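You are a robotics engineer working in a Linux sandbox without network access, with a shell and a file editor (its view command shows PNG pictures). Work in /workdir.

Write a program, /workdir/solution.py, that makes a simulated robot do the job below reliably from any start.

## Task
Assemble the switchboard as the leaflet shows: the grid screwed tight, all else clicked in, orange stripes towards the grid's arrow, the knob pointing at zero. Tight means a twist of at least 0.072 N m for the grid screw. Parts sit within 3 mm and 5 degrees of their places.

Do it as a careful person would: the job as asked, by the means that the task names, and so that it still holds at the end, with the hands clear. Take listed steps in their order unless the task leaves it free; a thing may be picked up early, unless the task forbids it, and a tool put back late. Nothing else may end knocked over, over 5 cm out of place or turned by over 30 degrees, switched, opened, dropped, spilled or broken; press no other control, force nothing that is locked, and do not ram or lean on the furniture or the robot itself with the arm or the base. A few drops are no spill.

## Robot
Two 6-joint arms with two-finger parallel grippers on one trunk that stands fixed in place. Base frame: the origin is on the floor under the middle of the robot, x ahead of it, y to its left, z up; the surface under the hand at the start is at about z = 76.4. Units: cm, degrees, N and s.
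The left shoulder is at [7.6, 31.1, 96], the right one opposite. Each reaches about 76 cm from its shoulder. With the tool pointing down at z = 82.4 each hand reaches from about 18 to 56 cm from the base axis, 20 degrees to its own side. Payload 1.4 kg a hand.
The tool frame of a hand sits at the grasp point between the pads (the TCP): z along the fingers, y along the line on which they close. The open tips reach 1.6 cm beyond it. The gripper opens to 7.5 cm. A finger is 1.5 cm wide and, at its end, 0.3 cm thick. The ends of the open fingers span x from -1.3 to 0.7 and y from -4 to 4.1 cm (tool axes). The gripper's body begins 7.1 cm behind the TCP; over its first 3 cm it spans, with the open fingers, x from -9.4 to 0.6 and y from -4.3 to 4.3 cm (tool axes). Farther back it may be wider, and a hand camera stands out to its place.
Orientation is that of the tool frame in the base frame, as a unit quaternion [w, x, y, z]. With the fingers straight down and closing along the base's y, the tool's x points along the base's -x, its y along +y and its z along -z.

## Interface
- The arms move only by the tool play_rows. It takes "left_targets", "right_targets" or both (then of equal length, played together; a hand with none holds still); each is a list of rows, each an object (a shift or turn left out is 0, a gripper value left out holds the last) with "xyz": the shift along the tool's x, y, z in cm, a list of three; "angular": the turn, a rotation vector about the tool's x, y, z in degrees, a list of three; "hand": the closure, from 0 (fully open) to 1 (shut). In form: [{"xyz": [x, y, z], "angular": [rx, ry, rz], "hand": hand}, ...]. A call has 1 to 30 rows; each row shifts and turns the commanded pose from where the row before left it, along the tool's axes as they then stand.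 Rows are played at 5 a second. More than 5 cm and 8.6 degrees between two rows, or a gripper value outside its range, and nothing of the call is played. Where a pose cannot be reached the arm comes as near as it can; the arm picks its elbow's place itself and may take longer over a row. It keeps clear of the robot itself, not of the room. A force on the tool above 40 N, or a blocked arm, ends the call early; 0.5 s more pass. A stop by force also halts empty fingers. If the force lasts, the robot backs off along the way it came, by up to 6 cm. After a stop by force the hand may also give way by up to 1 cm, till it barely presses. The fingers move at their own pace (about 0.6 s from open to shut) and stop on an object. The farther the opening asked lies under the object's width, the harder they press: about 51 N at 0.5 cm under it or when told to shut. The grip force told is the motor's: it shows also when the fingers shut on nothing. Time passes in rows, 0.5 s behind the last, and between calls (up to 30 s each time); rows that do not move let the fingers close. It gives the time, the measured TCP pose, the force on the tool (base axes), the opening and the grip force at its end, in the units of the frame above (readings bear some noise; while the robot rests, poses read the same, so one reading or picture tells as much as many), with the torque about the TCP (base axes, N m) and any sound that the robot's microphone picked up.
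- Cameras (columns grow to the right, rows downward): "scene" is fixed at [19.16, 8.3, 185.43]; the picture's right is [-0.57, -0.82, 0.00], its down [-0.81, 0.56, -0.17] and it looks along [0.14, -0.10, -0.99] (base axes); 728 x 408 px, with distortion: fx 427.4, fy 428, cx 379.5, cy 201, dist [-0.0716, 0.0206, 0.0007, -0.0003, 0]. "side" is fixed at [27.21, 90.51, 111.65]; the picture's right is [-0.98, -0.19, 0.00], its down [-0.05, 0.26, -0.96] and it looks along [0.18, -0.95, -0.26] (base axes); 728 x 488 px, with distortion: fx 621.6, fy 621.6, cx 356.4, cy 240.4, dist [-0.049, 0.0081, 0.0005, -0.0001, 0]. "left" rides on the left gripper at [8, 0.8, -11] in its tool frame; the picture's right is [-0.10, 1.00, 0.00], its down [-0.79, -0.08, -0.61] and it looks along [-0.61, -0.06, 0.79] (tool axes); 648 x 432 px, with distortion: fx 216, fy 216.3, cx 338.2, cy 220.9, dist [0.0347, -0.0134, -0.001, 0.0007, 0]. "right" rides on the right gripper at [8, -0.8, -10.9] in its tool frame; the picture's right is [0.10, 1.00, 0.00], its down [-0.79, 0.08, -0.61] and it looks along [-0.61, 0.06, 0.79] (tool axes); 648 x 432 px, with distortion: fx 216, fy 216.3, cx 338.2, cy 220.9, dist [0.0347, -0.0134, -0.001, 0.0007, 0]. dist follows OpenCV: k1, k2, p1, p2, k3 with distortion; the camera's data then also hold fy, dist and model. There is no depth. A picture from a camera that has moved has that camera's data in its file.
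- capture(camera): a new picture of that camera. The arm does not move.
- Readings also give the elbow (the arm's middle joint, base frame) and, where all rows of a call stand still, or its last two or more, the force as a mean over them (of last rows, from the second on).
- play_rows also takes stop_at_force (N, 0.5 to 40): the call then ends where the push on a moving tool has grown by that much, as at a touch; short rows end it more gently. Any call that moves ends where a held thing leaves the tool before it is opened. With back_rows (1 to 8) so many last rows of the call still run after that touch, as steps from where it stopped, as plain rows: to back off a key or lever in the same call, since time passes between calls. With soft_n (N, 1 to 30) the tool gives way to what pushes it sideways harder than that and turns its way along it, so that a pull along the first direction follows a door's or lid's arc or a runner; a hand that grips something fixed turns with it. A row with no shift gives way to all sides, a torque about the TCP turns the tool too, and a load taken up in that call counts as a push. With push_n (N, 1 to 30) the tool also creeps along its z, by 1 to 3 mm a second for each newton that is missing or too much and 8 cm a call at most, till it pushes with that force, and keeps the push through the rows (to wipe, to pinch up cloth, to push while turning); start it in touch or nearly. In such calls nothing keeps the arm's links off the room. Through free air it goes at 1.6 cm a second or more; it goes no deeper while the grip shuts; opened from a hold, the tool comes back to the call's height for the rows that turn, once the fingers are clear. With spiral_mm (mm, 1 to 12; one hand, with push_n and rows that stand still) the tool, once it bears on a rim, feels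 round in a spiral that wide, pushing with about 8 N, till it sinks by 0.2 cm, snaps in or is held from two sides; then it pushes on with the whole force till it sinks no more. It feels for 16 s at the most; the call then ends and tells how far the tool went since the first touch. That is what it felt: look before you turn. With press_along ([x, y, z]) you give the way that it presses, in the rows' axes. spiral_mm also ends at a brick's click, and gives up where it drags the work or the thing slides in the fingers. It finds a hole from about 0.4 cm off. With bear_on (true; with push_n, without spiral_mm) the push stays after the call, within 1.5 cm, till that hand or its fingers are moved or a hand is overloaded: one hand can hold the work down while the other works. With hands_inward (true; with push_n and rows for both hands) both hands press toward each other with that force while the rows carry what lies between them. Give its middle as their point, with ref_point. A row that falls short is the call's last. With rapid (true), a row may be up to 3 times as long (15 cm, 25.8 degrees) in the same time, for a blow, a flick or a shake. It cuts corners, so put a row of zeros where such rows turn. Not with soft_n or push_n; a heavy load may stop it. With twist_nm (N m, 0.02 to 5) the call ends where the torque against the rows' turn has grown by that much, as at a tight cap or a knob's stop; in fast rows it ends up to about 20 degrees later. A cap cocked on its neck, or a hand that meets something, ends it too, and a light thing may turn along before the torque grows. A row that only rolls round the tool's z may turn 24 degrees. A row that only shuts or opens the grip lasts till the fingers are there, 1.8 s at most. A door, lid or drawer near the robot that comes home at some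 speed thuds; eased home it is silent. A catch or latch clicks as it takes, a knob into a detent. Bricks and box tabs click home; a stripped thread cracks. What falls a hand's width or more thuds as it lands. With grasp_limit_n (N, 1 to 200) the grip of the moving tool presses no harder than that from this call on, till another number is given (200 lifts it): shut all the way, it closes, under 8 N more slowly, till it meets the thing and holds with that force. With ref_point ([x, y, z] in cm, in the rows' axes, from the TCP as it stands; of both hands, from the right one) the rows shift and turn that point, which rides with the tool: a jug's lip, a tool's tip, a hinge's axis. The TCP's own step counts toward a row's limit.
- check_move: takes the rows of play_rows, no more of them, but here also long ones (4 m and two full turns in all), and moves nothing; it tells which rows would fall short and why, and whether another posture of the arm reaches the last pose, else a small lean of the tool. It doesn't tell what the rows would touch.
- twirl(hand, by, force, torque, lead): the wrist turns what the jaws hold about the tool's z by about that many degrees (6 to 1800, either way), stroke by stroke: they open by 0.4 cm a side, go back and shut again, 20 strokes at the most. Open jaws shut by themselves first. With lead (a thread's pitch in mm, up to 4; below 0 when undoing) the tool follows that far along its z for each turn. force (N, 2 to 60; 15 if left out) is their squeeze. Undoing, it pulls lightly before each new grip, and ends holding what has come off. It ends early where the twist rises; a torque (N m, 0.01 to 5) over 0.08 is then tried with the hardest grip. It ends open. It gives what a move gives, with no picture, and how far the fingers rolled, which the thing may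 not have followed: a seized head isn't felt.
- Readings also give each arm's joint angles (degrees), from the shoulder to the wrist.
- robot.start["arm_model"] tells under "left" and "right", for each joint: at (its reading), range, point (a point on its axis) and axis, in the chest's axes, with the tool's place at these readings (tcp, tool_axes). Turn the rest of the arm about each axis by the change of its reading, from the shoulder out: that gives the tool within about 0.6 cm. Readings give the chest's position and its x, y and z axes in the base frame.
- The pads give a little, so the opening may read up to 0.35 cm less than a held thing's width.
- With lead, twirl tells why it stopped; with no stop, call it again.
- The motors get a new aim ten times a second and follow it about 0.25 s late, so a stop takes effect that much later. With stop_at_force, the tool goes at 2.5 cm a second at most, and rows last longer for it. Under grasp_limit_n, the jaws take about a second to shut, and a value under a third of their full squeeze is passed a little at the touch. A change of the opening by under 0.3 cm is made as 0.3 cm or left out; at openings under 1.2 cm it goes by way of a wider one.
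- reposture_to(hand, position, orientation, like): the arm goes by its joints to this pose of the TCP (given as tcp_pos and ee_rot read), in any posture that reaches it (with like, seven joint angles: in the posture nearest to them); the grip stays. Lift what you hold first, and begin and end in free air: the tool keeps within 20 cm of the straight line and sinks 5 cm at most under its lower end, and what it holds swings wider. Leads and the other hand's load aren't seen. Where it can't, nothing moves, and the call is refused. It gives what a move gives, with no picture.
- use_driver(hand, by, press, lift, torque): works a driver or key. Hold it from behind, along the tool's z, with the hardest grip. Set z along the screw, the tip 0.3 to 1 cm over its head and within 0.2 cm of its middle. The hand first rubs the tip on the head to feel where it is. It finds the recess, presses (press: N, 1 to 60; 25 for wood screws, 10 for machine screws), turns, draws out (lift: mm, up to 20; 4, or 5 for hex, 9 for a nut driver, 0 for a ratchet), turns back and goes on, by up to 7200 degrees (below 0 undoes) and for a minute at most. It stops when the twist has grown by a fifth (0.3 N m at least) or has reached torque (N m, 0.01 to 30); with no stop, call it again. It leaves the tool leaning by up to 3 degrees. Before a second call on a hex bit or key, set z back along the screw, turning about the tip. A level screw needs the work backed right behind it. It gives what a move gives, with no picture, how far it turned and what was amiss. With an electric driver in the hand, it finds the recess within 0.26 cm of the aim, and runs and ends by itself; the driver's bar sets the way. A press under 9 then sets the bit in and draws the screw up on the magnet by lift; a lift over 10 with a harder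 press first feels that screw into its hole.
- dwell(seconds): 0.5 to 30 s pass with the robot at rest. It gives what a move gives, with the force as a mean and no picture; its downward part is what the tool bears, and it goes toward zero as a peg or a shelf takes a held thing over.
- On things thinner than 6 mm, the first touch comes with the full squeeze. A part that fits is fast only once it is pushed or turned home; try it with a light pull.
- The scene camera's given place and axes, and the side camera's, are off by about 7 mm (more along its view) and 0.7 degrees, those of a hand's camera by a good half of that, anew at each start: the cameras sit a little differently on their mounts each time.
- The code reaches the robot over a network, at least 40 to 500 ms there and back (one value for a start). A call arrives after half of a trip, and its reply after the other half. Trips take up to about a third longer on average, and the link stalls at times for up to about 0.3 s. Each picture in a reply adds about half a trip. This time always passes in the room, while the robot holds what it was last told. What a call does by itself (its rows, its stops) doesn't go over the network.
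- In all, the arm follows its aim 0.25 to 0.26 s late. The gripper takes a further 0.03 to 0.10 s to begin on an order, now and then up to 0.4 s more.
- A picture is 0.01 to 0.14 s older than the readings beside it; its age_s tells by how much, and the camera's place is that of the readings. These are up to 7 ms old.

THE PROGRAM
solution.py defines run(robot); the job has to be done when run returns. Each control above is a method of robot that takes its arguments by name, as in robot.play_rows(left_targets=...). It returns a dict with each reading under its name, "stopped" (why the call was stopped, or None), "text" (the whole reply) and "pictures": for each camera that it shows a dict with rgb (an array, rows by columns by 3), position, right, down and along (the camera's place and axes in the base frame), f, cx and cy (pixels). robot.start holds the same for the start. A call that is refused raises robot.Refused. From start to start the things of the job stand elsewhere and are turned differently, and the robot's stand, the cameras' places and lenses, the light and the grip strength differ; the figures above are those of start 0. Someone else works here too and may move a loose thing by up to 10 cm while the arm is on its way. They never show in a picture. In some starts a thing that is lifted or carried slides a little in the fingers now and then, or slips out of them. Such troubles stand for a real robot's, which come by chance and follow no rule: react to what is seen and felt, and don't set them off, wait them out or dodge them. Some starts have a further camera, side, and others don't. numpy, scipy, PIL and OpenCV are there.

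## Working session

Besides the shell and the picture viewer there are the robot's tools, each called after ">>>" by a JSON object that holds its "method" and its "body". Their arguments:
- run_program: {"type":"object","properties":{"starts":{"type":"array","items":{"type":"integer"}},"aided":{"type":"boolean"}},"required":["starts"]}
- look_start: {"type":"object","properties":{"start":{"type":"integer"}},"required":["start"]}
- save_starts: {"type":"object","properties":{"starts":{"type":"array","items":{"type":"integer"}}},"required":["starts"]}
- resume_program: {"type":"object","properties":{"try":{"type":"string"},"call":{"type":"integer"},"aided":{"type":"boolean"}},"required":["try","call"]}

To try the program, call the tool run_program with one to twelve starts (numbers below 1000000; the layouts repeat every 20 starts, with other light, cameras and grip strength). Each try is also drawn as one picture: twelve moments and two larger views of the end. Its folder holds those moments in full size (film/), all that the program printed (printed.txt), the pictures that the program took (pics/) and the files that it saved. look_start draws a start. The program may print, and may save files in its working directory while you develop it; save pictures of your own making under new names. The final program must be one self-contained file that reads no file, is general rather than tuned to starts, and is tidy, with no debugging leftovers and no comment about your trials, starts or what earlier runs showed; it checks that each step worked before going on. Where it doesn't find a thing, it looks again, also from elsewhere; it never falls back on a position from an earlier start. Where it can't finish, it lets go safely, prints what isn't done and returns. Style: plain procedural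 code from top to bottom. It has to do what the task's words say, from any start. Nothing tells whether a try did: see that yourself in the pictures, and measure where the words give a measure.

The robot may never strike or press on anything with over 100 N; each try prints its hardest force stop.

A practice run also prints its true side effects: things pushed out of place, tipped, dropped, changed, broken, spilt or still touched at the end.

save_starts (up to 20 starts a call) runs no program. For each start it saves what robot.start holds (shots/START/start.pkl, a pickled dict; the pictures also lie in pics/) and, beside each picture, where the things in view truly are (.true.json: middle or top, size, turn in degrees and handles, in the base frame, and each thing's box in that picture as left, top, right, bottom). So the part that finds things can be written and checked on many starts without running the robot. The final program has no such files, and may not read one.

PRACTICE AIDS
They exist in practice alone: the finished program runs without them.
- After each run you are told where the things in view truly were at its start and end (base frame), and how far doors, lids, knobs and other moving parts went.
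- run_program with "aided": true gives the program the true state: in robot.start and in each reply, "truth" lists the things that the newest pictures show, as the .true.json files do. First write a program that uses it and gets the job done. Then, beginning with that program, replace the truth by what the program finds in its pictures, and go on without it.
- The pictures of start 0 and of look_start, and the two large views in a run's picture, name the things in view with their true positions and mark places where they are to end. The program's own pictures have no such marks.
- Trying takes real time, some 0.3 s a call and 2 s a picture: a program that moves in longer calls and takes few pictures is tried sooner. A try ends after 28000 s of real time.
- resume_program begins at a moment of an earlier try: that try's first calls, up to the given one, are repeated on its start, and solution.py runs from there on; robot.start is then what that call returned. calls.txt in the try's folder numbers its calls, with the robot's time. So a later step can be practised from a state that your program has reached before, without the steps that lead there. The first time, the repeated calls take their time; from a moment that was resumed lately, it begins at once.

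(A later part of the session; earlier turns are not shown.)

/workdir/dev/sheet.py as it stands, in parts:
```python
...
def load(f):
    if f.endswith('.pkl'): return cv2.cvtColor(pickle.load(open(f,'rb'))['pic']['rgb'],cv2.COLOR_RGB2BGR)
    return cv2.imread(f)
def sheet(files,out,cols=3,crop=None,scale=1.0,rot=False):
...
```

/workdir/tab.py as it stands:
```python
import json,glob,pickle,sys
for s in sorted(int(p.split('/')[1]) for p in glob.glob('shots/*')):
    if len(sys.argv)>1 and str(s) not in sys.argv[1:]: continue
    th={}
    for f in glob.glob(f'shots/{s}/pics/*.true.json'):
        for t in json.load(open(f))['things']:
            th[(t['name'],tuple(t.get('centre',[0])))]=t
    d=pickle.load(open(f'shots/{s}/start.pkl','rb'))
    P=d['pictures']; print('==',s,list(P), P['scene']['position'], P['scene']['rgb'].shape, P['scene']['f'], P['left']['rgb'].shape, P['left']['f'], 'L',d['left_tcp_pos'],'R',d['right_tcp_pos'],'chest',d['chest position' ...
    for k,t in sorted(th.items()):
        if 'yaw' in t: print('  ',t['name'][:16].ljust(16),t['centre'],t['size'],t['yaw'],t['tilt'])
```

View /workdir/v/t.png

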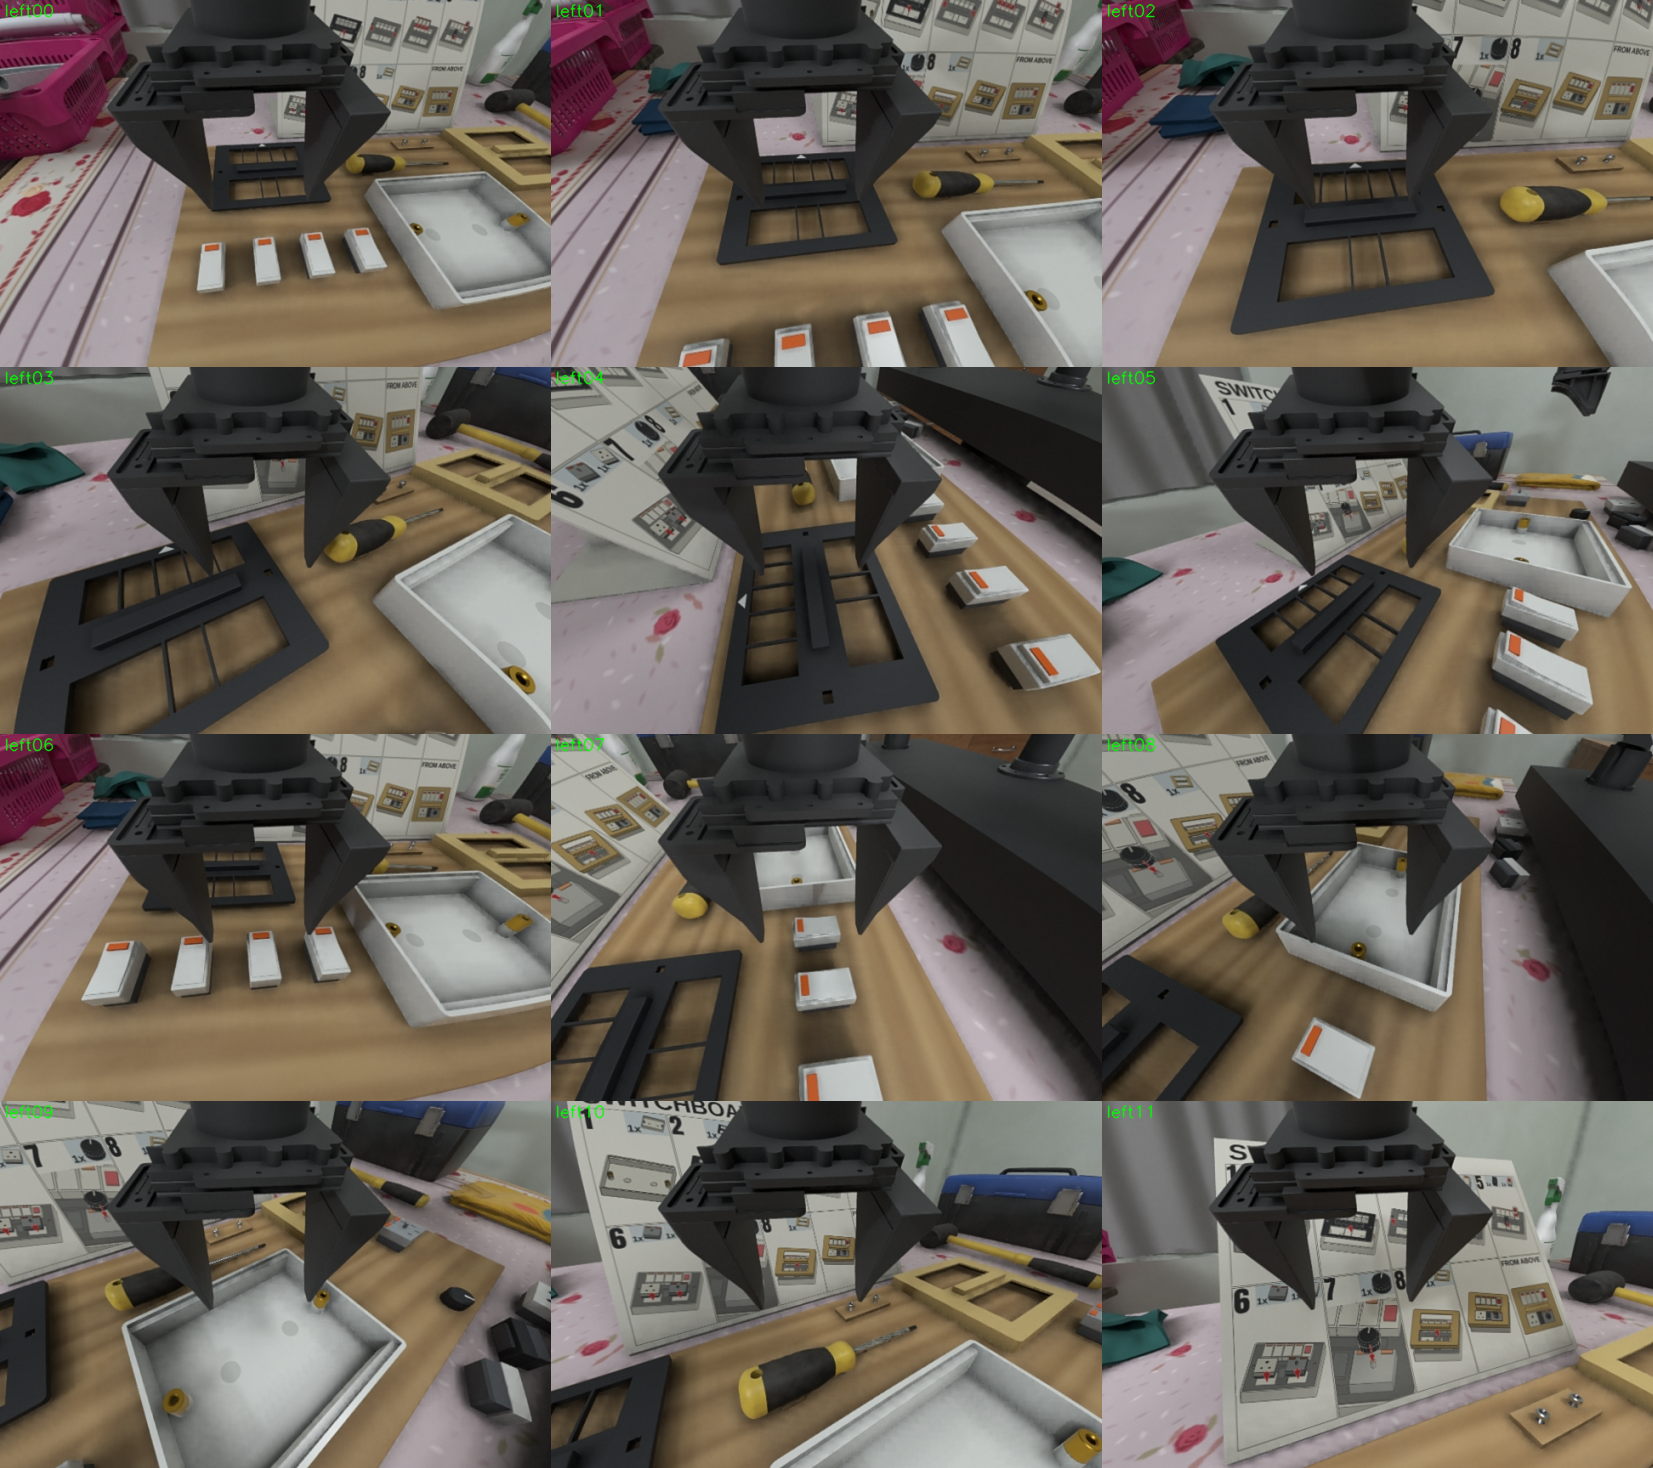

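View /workdir/v/t2.png

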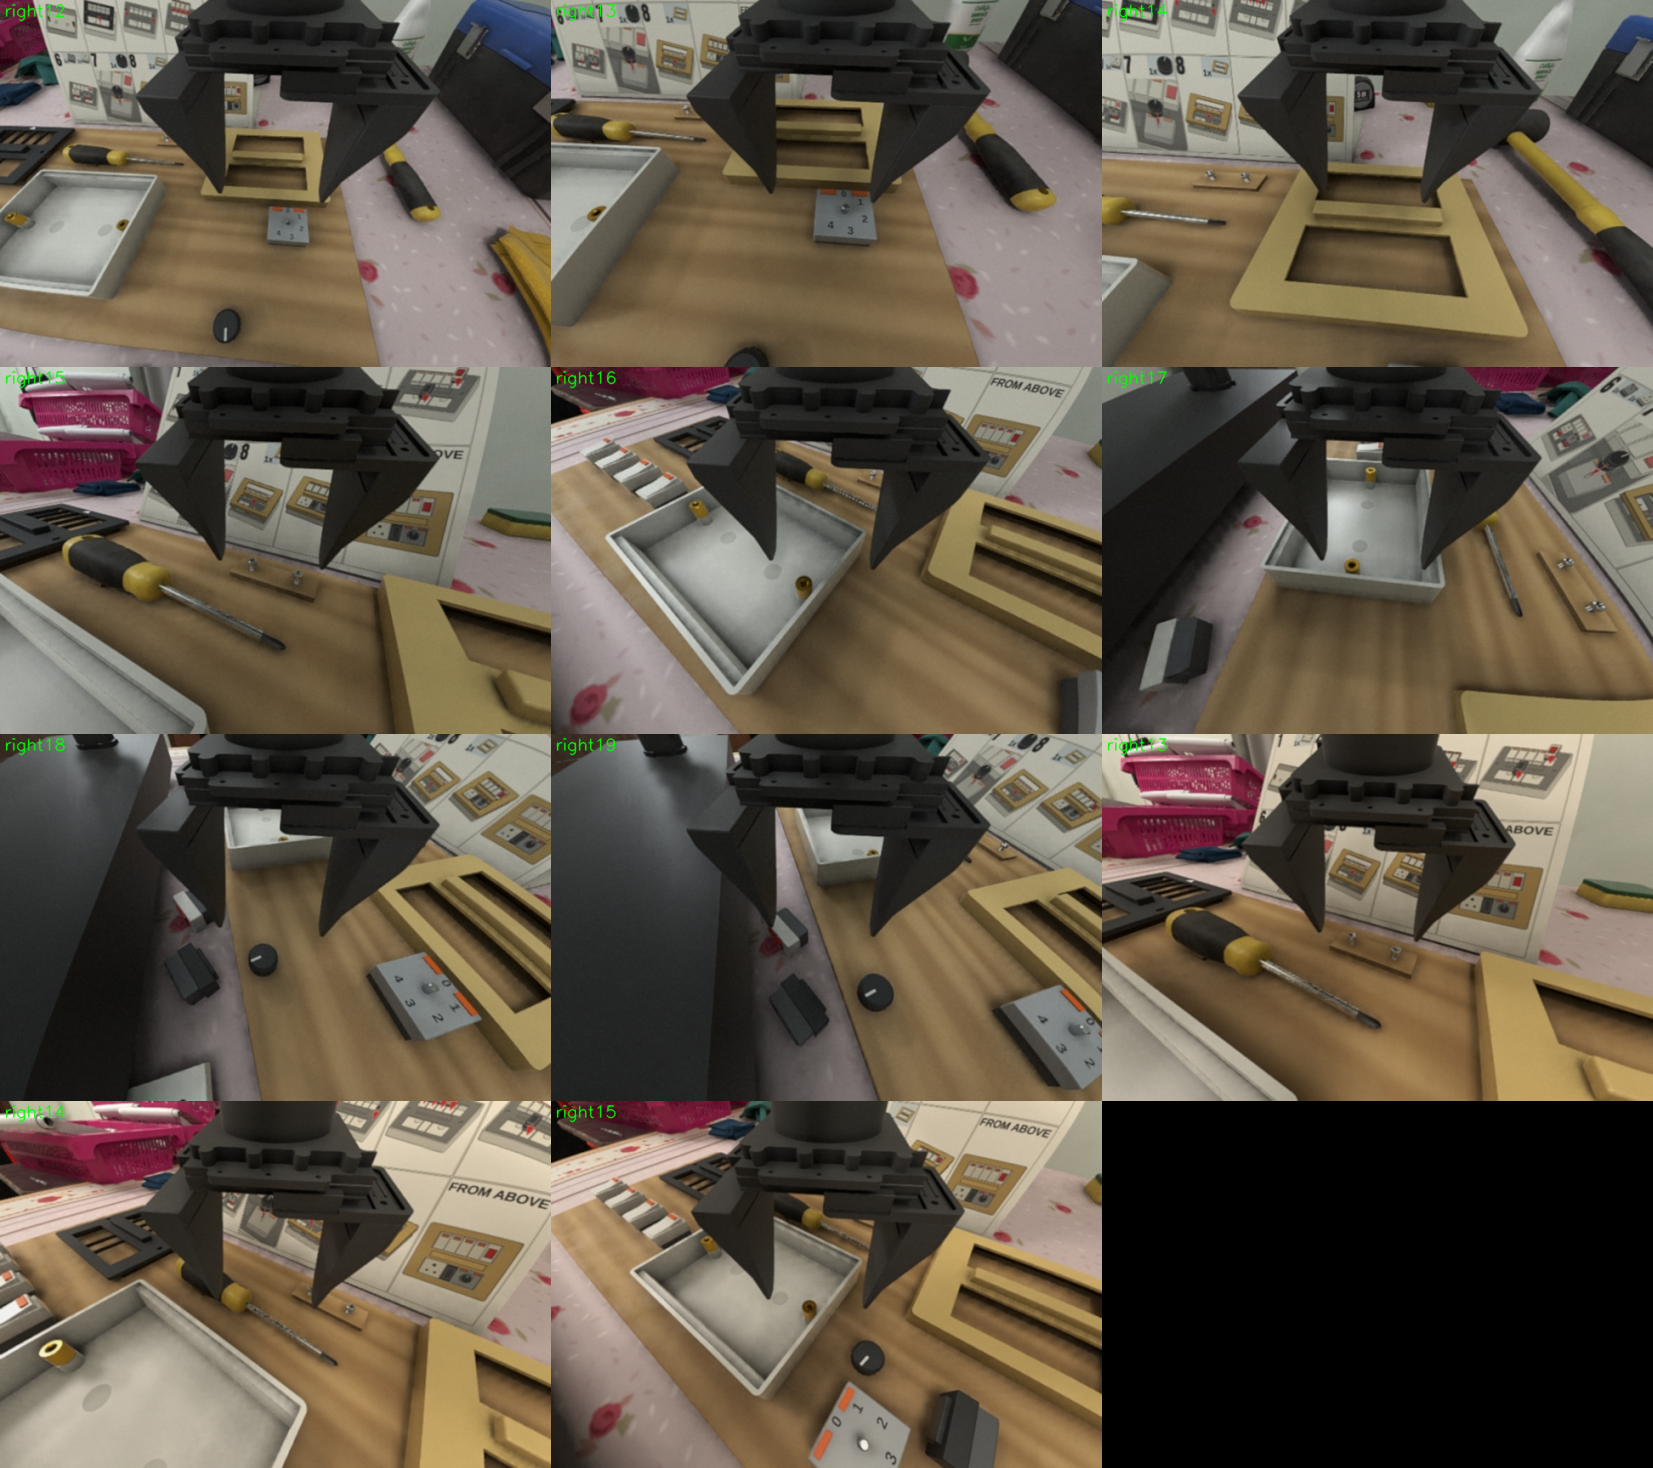

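```bash
cd /workdir; python3 - <<'E'
import sys; sys.path.insert(0,'dev')
from sheet import *
def c(f,x0,y0,x1,y1,s):
    im=load(f)[::-1,::-1][y0:y1,x0:x1]; return cv2.resize(im,None,fx=s,fy=s,interpolation=cv2.INTER_CUBIC)
def pack(ims,out,W=1600):
    rows=[];row=[];w=0
    for im in ims:
        if w+im.shape[1]>W: rows.append(row);row=[];w=0
        row.append(im);w+=im.shape[1]
    rows.append(row); R=[]
    for row in rows:
        H=max(i.shape[0] for i in row); r=np.hstack([np.pad(i,((0,H-i.shape[0]),(0,0),(0,0))) for i in row]); R.append(np.pad(r,((0,0),(0,W-r.shape[1]),(0,0))))
    cv2.imwrite(out,np.vstack(R))
a='runs/004_start4/';b='runs/004_start18/'
pack([c(a+'left11.pkl',140,200,560,400,3.8), c(b+'right14.pkl',470,80,648,220,4.4),c(a+'right15.pkl',380,0,580,240,3.0)],'v/t.png')
pack([c(a+'left11.pkl',470,325,600,410,6),c(a+'right17.pkl',490,200,620,320,6),c(a+'right18.pkl',180,170,350,330,4.6),c(a+'right18.pkl',420,240,580,370,5),c(a+'left04.pkl',560,280,648,400,5),c(a+'left04.pkl',280,290,400,420,4.6),c(b+'right15.pkl',330,280,540,432,2.8)],'v/t2.png')
im=cv2.imread('shots/10/pics/000_scene.png')[20:260,410:650]; cv2.imwrite('v/t3.png',cv2.resize(im,None,fx=5,fy=5,interpolation=cv2.INTER_CUBIC))
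E
```

```text
(no output)
```

View /workdir/v/t.png

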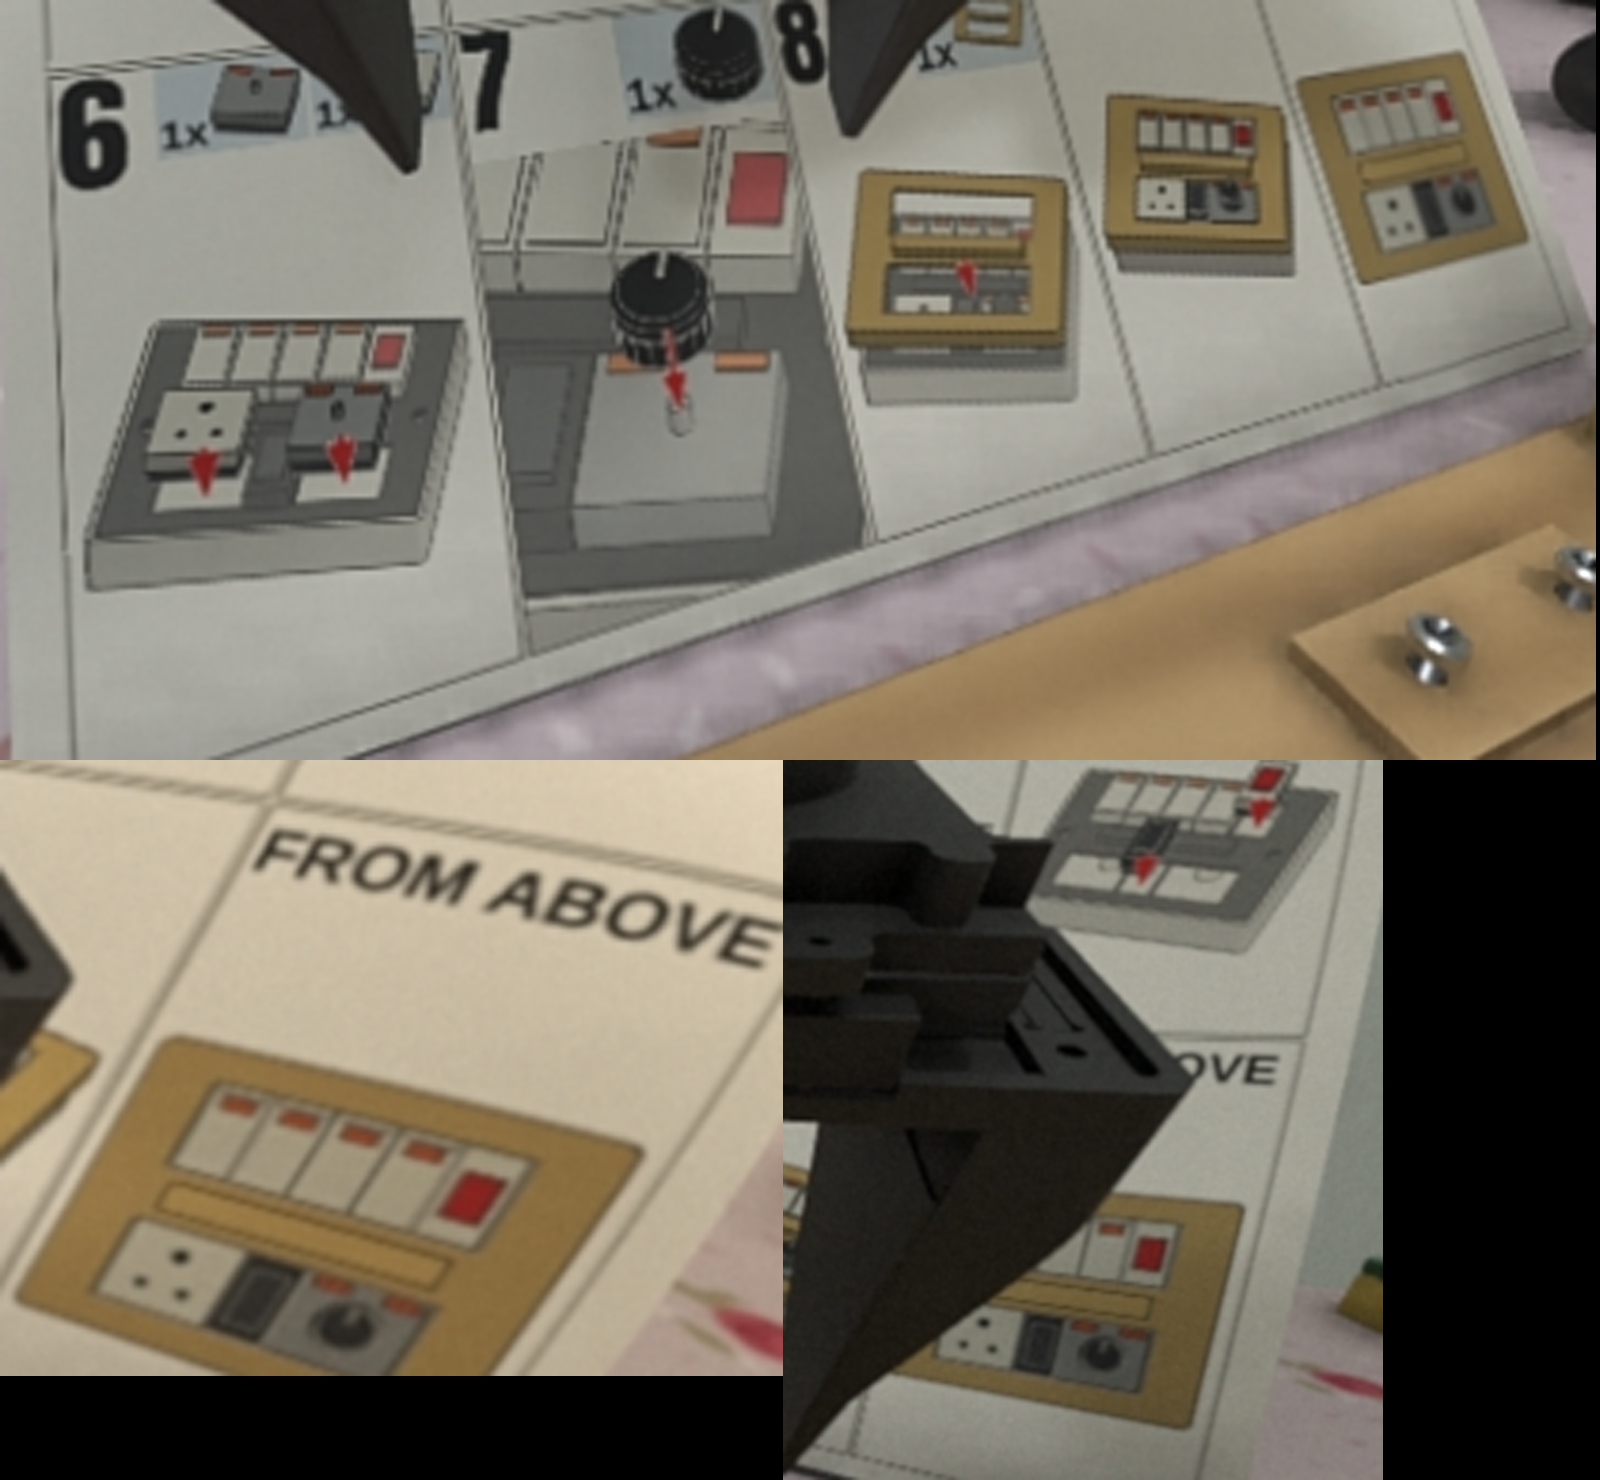

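View /workdir/v/t2.png

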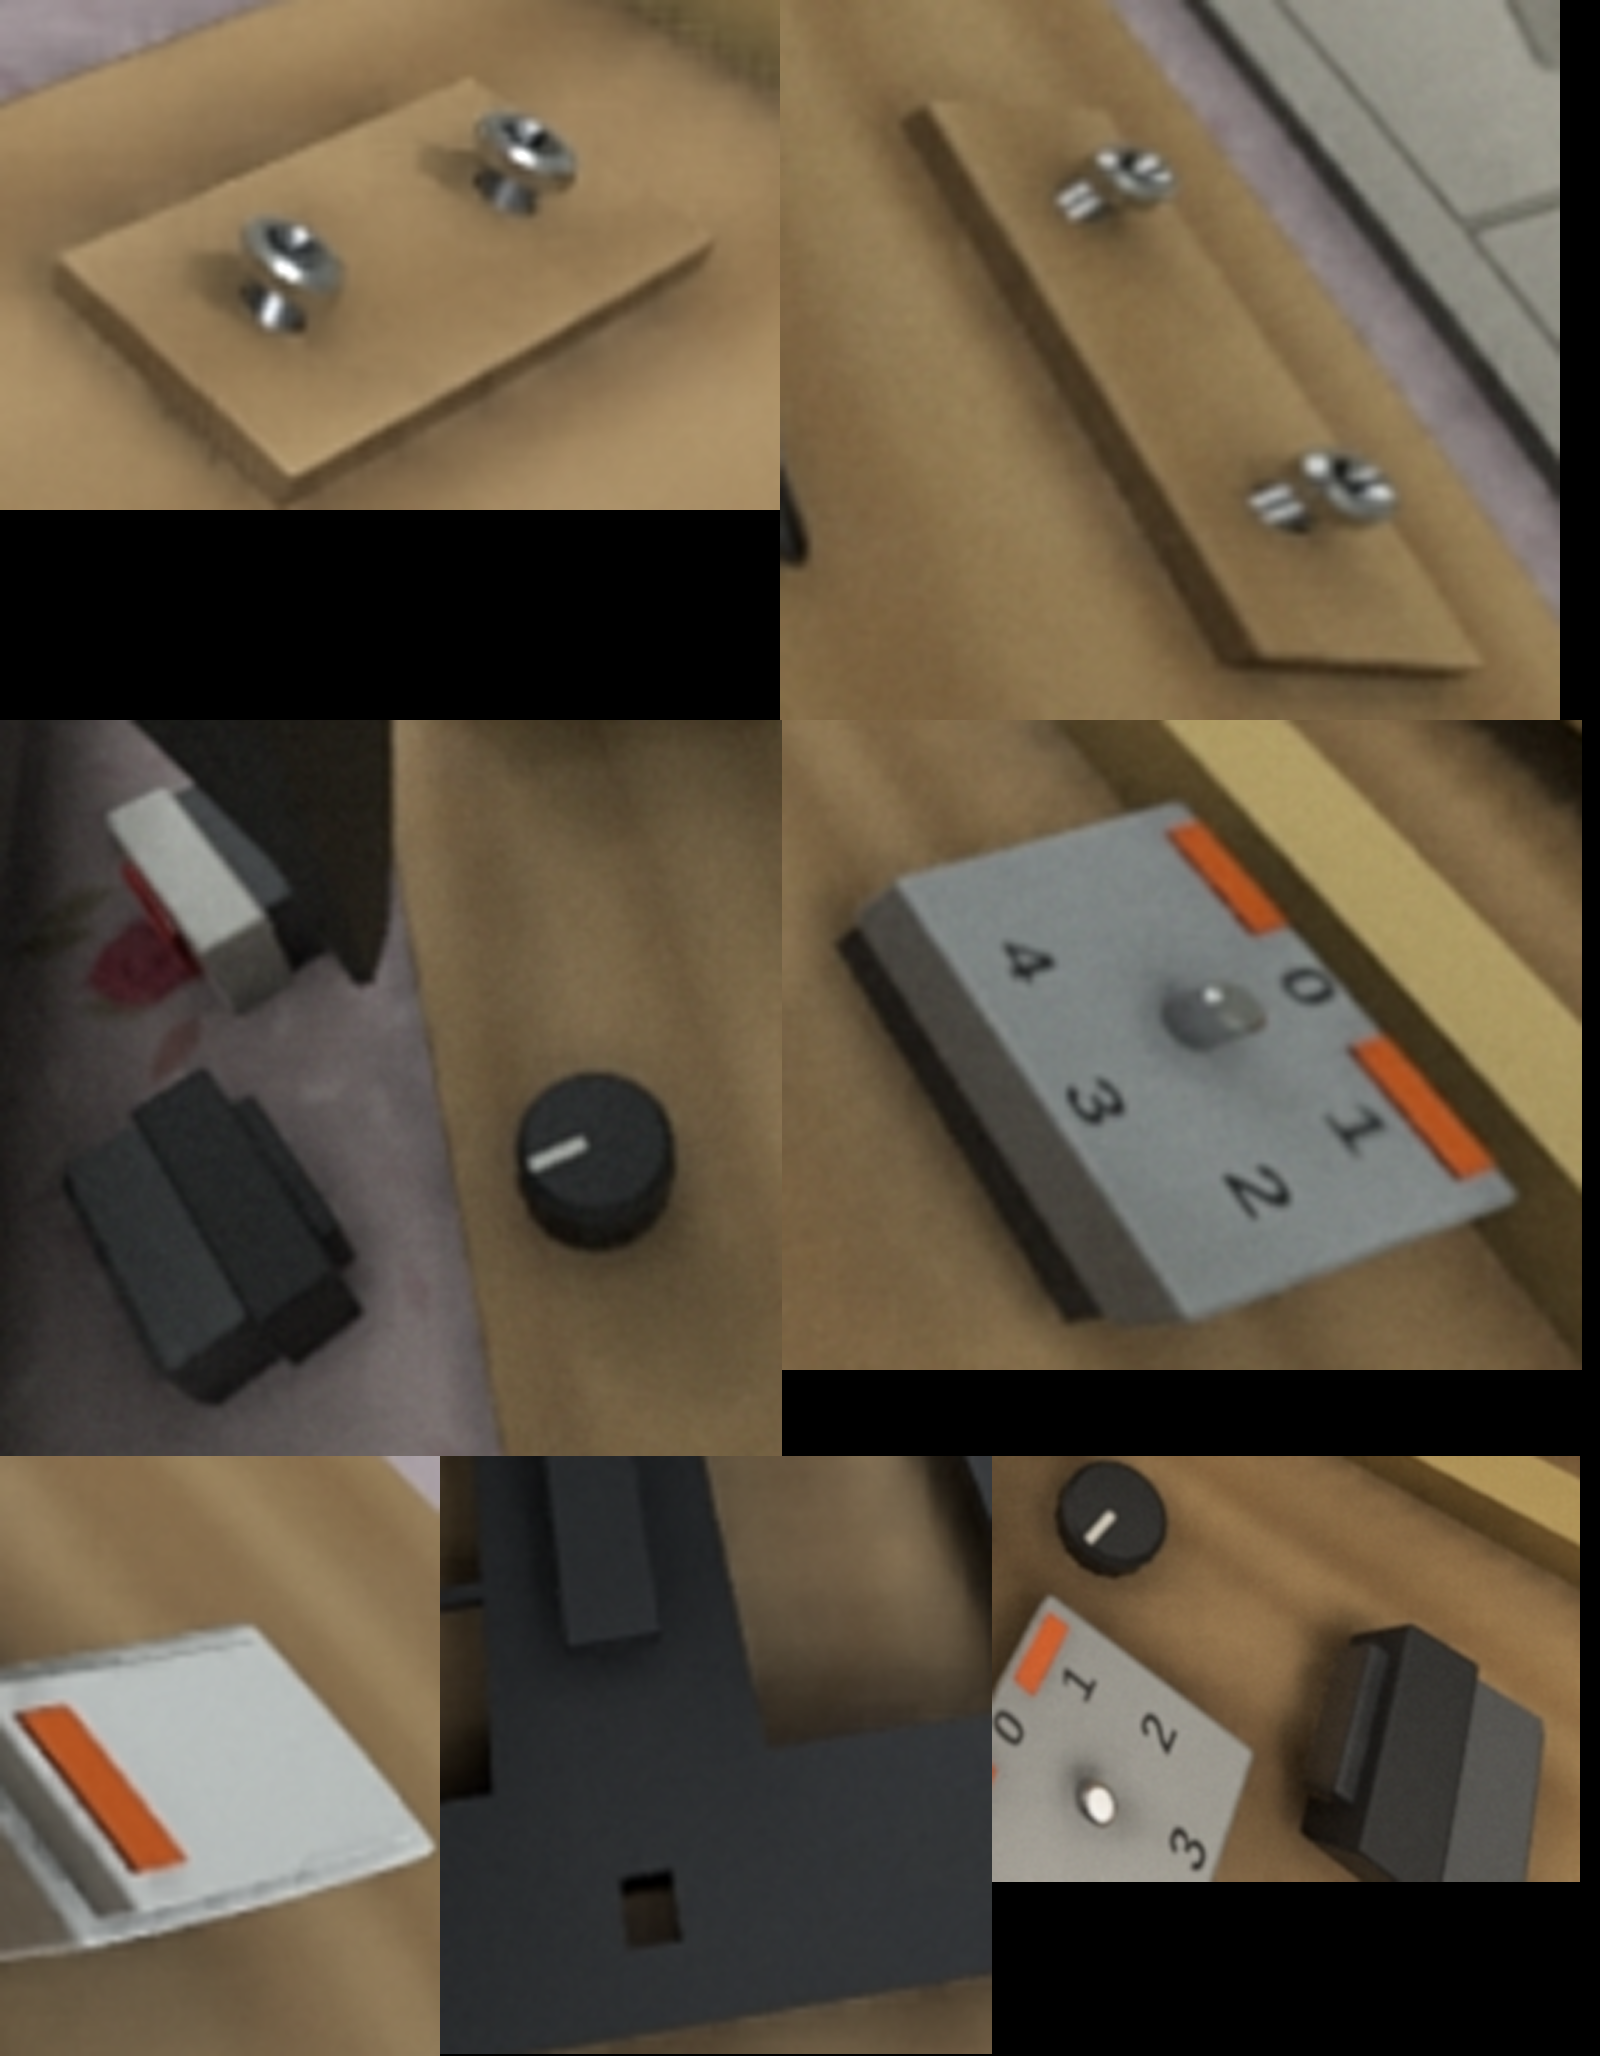

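```bash
cd /workdir
python3 - <<'E'
import cv2,numpy as np,json,pickle
ims=[]
for s in range(20):
    d=pickle.load(open(f'shots/{s}/start.pkl','rb'))
    b=[t for t in json.load(open(f'shots/{s}/pics/000_side.true.json'))['things']+json.load(open(f'shots/{s}/pics/000_scene.true.json'))['things'] if t['name']=='surface box'][0]
    a=np.radians(b['yaw']+90); R=np.array([[np.cos(a),-np.sin(a),0],[np.sin(a),np.cos(a),0],[0,0,1]])
    u,v=np.meshgrid(np.linspace(23,-23,320),np.linspace(31,0,216))
    P=np.stack([26.5+v*0.5,u,76.6+v*0.866],-1)@R.T+[b['centre'][0],b['centre'][1],0]
    best=None
    for c in ('scene','side'):
        p=d['pictures'][c]; Q=(P-p['position'])@np.array([p['right'],p['down'],p['along']]).T
        x,y=Q[...,0]/Q[...,2],Q[...,1]/Q[...,2]; r=x*x+y*y; k=1+p['dist'][0]*r+p['dist'][1]*r*r
        X,Y=(p['f']*x*k+p['cx']).astype('f4'),(p['fy']*y*k+p['cy']).astype('f4')
        area=-(np.gradient(X,axis=0)*np.gradient(Y,axis=1)-np.gradient(X,axis=1)*np.gradient(Y,axis=0))[(X>0)&(X<728)&(Y>0)&(Y<p['rgb'].shape[0])].sum()
        if best is None or area>best[0]: best=(area,cv2.remap(p['rgb'][...,::-1],X,Y,cv2.INTER_CUBIC))
    ims.append(best[1])
cv2.imwrite('v/t.png',np.vstack([np.hstack(ims[i:i+5]) for i in range(0,20,5)]))
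a=cv2.imread('runs/002_start0/pics/025_side.png')[30:290,170:560]
b=cv2.imread('runs/002_start0/pics/018_left.png')[172:432,160:560]
cv2.imwrite('v/t2.png',cv2.resize((255*(np.hstack([a,b])/255)**0.6).astype('u1'),None,fx=2,fy=2,interpolation=cv2.INTER_CUBIC))
E
```

```text
(no output)
```

>>> {"method": "save_starts", "body": {"starts": [20,21,22,23,24,25,26,27,28,29,30,31,32,33,34,35,36,37,38,39]}}

```text
shots/20: start.pkl, pics/000_scene.true.json, pics/000_right.true.json, pics/000_left.true.json, pics/000_side.true.json
shots/21: start.pkl, pics/000_scene.true.json, pics/000_right.true.json, pics/000_left.true.json, pics/000_side.true.json
shots/22: start.pkl, pics/000_scene.true.json, pics/000_right.true.json, pics/000_left.true.json, pics/000_side.true.json
shots/23: start.pkl, pics/000_scene.true.json, pics/000_right.true.json, pics/000_left.true.json, pics/000_side.true.json
shots/24: start.pkl, pics/000_scene.true.json, pics/000_right.true.json, pics/000_left.true.json, pics/000_side.true.json
shots/25: start.pkl, pics/000_scene.true.json, pics/000_right.true.json, pics/000_left.true.json, pics/000_side.true.json
shots/26: start.pkl, pics/000_scene.true.json, pics/000_right.true.json, pics/000_left.true.json, pics/000_side.true.json
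shots/27: start.pkl, pics/000_scene.true.json, pics/000_right.true.json, pics/000_left.true.json, pics/000_side.true.json
shots/28: start.pkl, pics/000_scene.true.json, pics/000_right.true.json, pics/000_left.true.json, pics/000_side.true.json
shots/29: start.pkl, pics/000_scene.true.json, pics/000_right.true.json, pics/000_left.true.json, pics/000_side.true.json
shots/30: start.pkl, pics/000_scene.true.json, pics/000_right.true.json, pics/000_left.true.json, pics/000_side.true.json
shots/31: start.pkl, pics/000_scene.true.json, pics/000_right.true.json, pics/000_left.true.json, pics/000_side.true.json
shots/32: start.pkl, pics/000_scene.true.json, pics/000_right.true.json, pics/000_left.true.json, pics/000_side.true.json
shots/33: start.pkl, pics/000_scene.true.json, pics/000_right.true.json, pics/000_left.true.json, pics/000_side.true.json
shots/34: start.pkl, pics/000_scene.true.json, pics/000_right.true.json, pics/000_left.true.json, pics/000_side.true.json
shots/35: start.pkl, pics/000_scene.true.json, pics/000_right.true.json, pics/000_left.true.json, pics/000_side.true.json
shots/36: start.pkl, pics/000_scene.true.json, pics/000_right.true.json, pics/000_left.true.json, pics/000_side.true.json
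shots/37: start.pkl, pics/000_scene.true.json, pics/000_right.true.json, pics/000_left.true.json, pics/000_side.true.json
shots/38: start.pkl, pics/000_scene.true.json, pics/000_right.true.json, pics/000_left.true.json, pics/000_side.true.json
shots/39: start.pkl, pics/000_scene.true.json, pics/000_right.true.json, pics/000_left.true.json, pics/000_side.true.json
```

```bash
cd /workdir; python3 tab2.py 0 20 1 21 6 26 19 39 15 35; python3 tab2.py | cut -c1-8 | tr '\n' ' '; python3 tab.py 0 20 1 21 | grep ==
```

```text
 0 side box [44.5, 7.0, 79.1] -90.0 | fuse(39,-22,78.5;-3,90) fan r(46,-22,79.1;-90,0) red i(32,-28,78.3;180,78) knob(47,-14,78.1;-170,0) three(29,-18,77.8;57,0)
 1 side box [39.5, 7.0, 79.1] -90.0 | fuse(27,-20,78.2;-180,87) fan r(41,-22,79.1;-90,0) screw(63,4,76.7;156,78) red i(40,-28,78.5;-123,90) knob(41,-10,78.1;-90,0) switc(45,7,77.2;-90,0) three(25,-12,77.8;7,0)
 6 side box [39.5, 2.0, 79.1] -90.0 | fuse(24,-14,77.6;-113,90) fan r(40,-29,79.1;69,0) screw(63,-2,76.7;-117,78) screw(63,-6,77.2;-33,180) red i(26,-27,78.1;170,90) knob(37,-12,78.1;26,0) switc(45,2,77.2;-90,0) three(34,-27,78.7;-90,0)
15 side box [49.5, -13.0, 79.1] -90.0 | fuse(50,-37,78.5;76,90) fan r(51,-45,79.1;78,0) screw(68,-26,77.6;-89,78) screw(72,-17,77.6;55,78) red i(39,-44,78.5;179,90) knob(51,-28,78.1;-115,0) switc(55,-13,77.2;-90,0) three(35,-33,77.8;2,0)
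19 side box [33.2, 7.7, 79.1] -88.0 | fuse(35,-18,78.5;40,90) fan r(35,-10,79.1;24,0) screw(56,4,77.2;74,180) screw(58,-2,76.7;-49,78) red i(19,-22,77.9;172,180) knob(26,-6,78.1;44,0) switc(39,8,77.2;-88,0) three(31,-28,78.7;-16,0)
20 side box [44.5, 7.0, 79.1] -90.0 | fuse(39,-22,78.5;-3,90) fan r(46,-22,79.1;-90,0) red i(32,-28,78.3;180,78) knob(47,-14,78.1;-170,0) switc(50,7,77.2;-90,0) three(29,-18,77.8;57,0)
21 side box [39.5, 7.0, 79.1] -90.0 | fuse(27,-20,78.2;-180,87) fan r(41,-22,79.1;-90,0) screw(63,4,76.7;156,78) red i(40,-28,78.5;-123,90) knob(41,-10,78.1;-90,0) switc(45,7,77.2;-90,0) three(25,-12,77.8;7,0)
26 side box [39.5, 2.0, 79.1] -90.0 | fuse(24,-14,77.6;-113,90) fan r(40,-29,79.1;69,0) screw(63,-6,77.2;-33,180) red i(26,-27,78.1;170,90) knob(37,-12,78.1;26,0) switc(45,2,77.2;-90,0) three(34,-27,78.7;-90,0)
35 side box [49.5, -13.0, 79.1] -90.0 | fuse(50,-37,78.5;76,90) fan r(51,-45,79.1;78,0) screw(68,-26,77.6;-89,78) screw(72,-17,77.6;55,78) red i(39,-44,78.5;179,90) knob(51,-28,78.1;-115,0) switc(55,-13,77.2;-90,0) three(35,-33,77.8;2,0)
39 side box [33.2, 7.7, 79.1] -88.0 | fuse(35,-18,78.5;40,90) fan r(35,-10,79.1;24,0) screw(56,4,77.2;74,180) screw(58,-2,76.7;-49,78) red i(19,-22,77.9;172,180) knob(26,-6,78.1;44,0) switc(39,8,77.2;-88,0) three(31,-28,78.7;-16,0)
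 0 side   1 side   2 side   3 side   4 side   5 side   6 side   7 side   8 side   9 side  10 side  11 side  12 side  13 side  14 side  15 side  16 side  17 side  18 side  19 side  20 side  21 side  22 side  23 side  24 side  25 side  26 side  27 side  28 side  29 side  30 side  31 side  32 side  33 side  34 side  35 side  36 side  37 side  38 side  39 side  == 0 ['scene', 'right', 'left', 'side'] [ 19.16   8.3  185.43] (408, 728, 3) 427.4 (432, 648, 3) 216.0 L [25.7, 46.9, 99.43] R [26.61, -45.72, 99.52] chest [0.01, -0.0, 95.99]
== 1 ['scene', 'right', 'left', 'side'] [ 61.58 -20.03 214.54] (408, 728, 3) 534.8 (432, 648, 3) 216.0 L [31.01, 12.36, 99.51] R [26.19, -7.9, 99.54] chest [0.0, 0.0, 96.01]
== 20 ['scene', 'right', 'left', 'side'] [ 72.64  -5.41 214.94] (408, 728, 3) 534.8 (432, 648, 3) 216.0 L [30.54, 13.37, 99.53] R [30.26, -14.15, 99.54] chest [0.01, 0.02, 95.99]
== 21 ['scene', 'right', 'left', 'side'] [  2.12  32.13 213.19] (408, 728, 3) 534.8 (432, 648, 3) 216.0 L [29.97, 14.86, 99.53] R [30.76, -13.14, 99.52] chest [-0.01, 0.0, 96.0]
```

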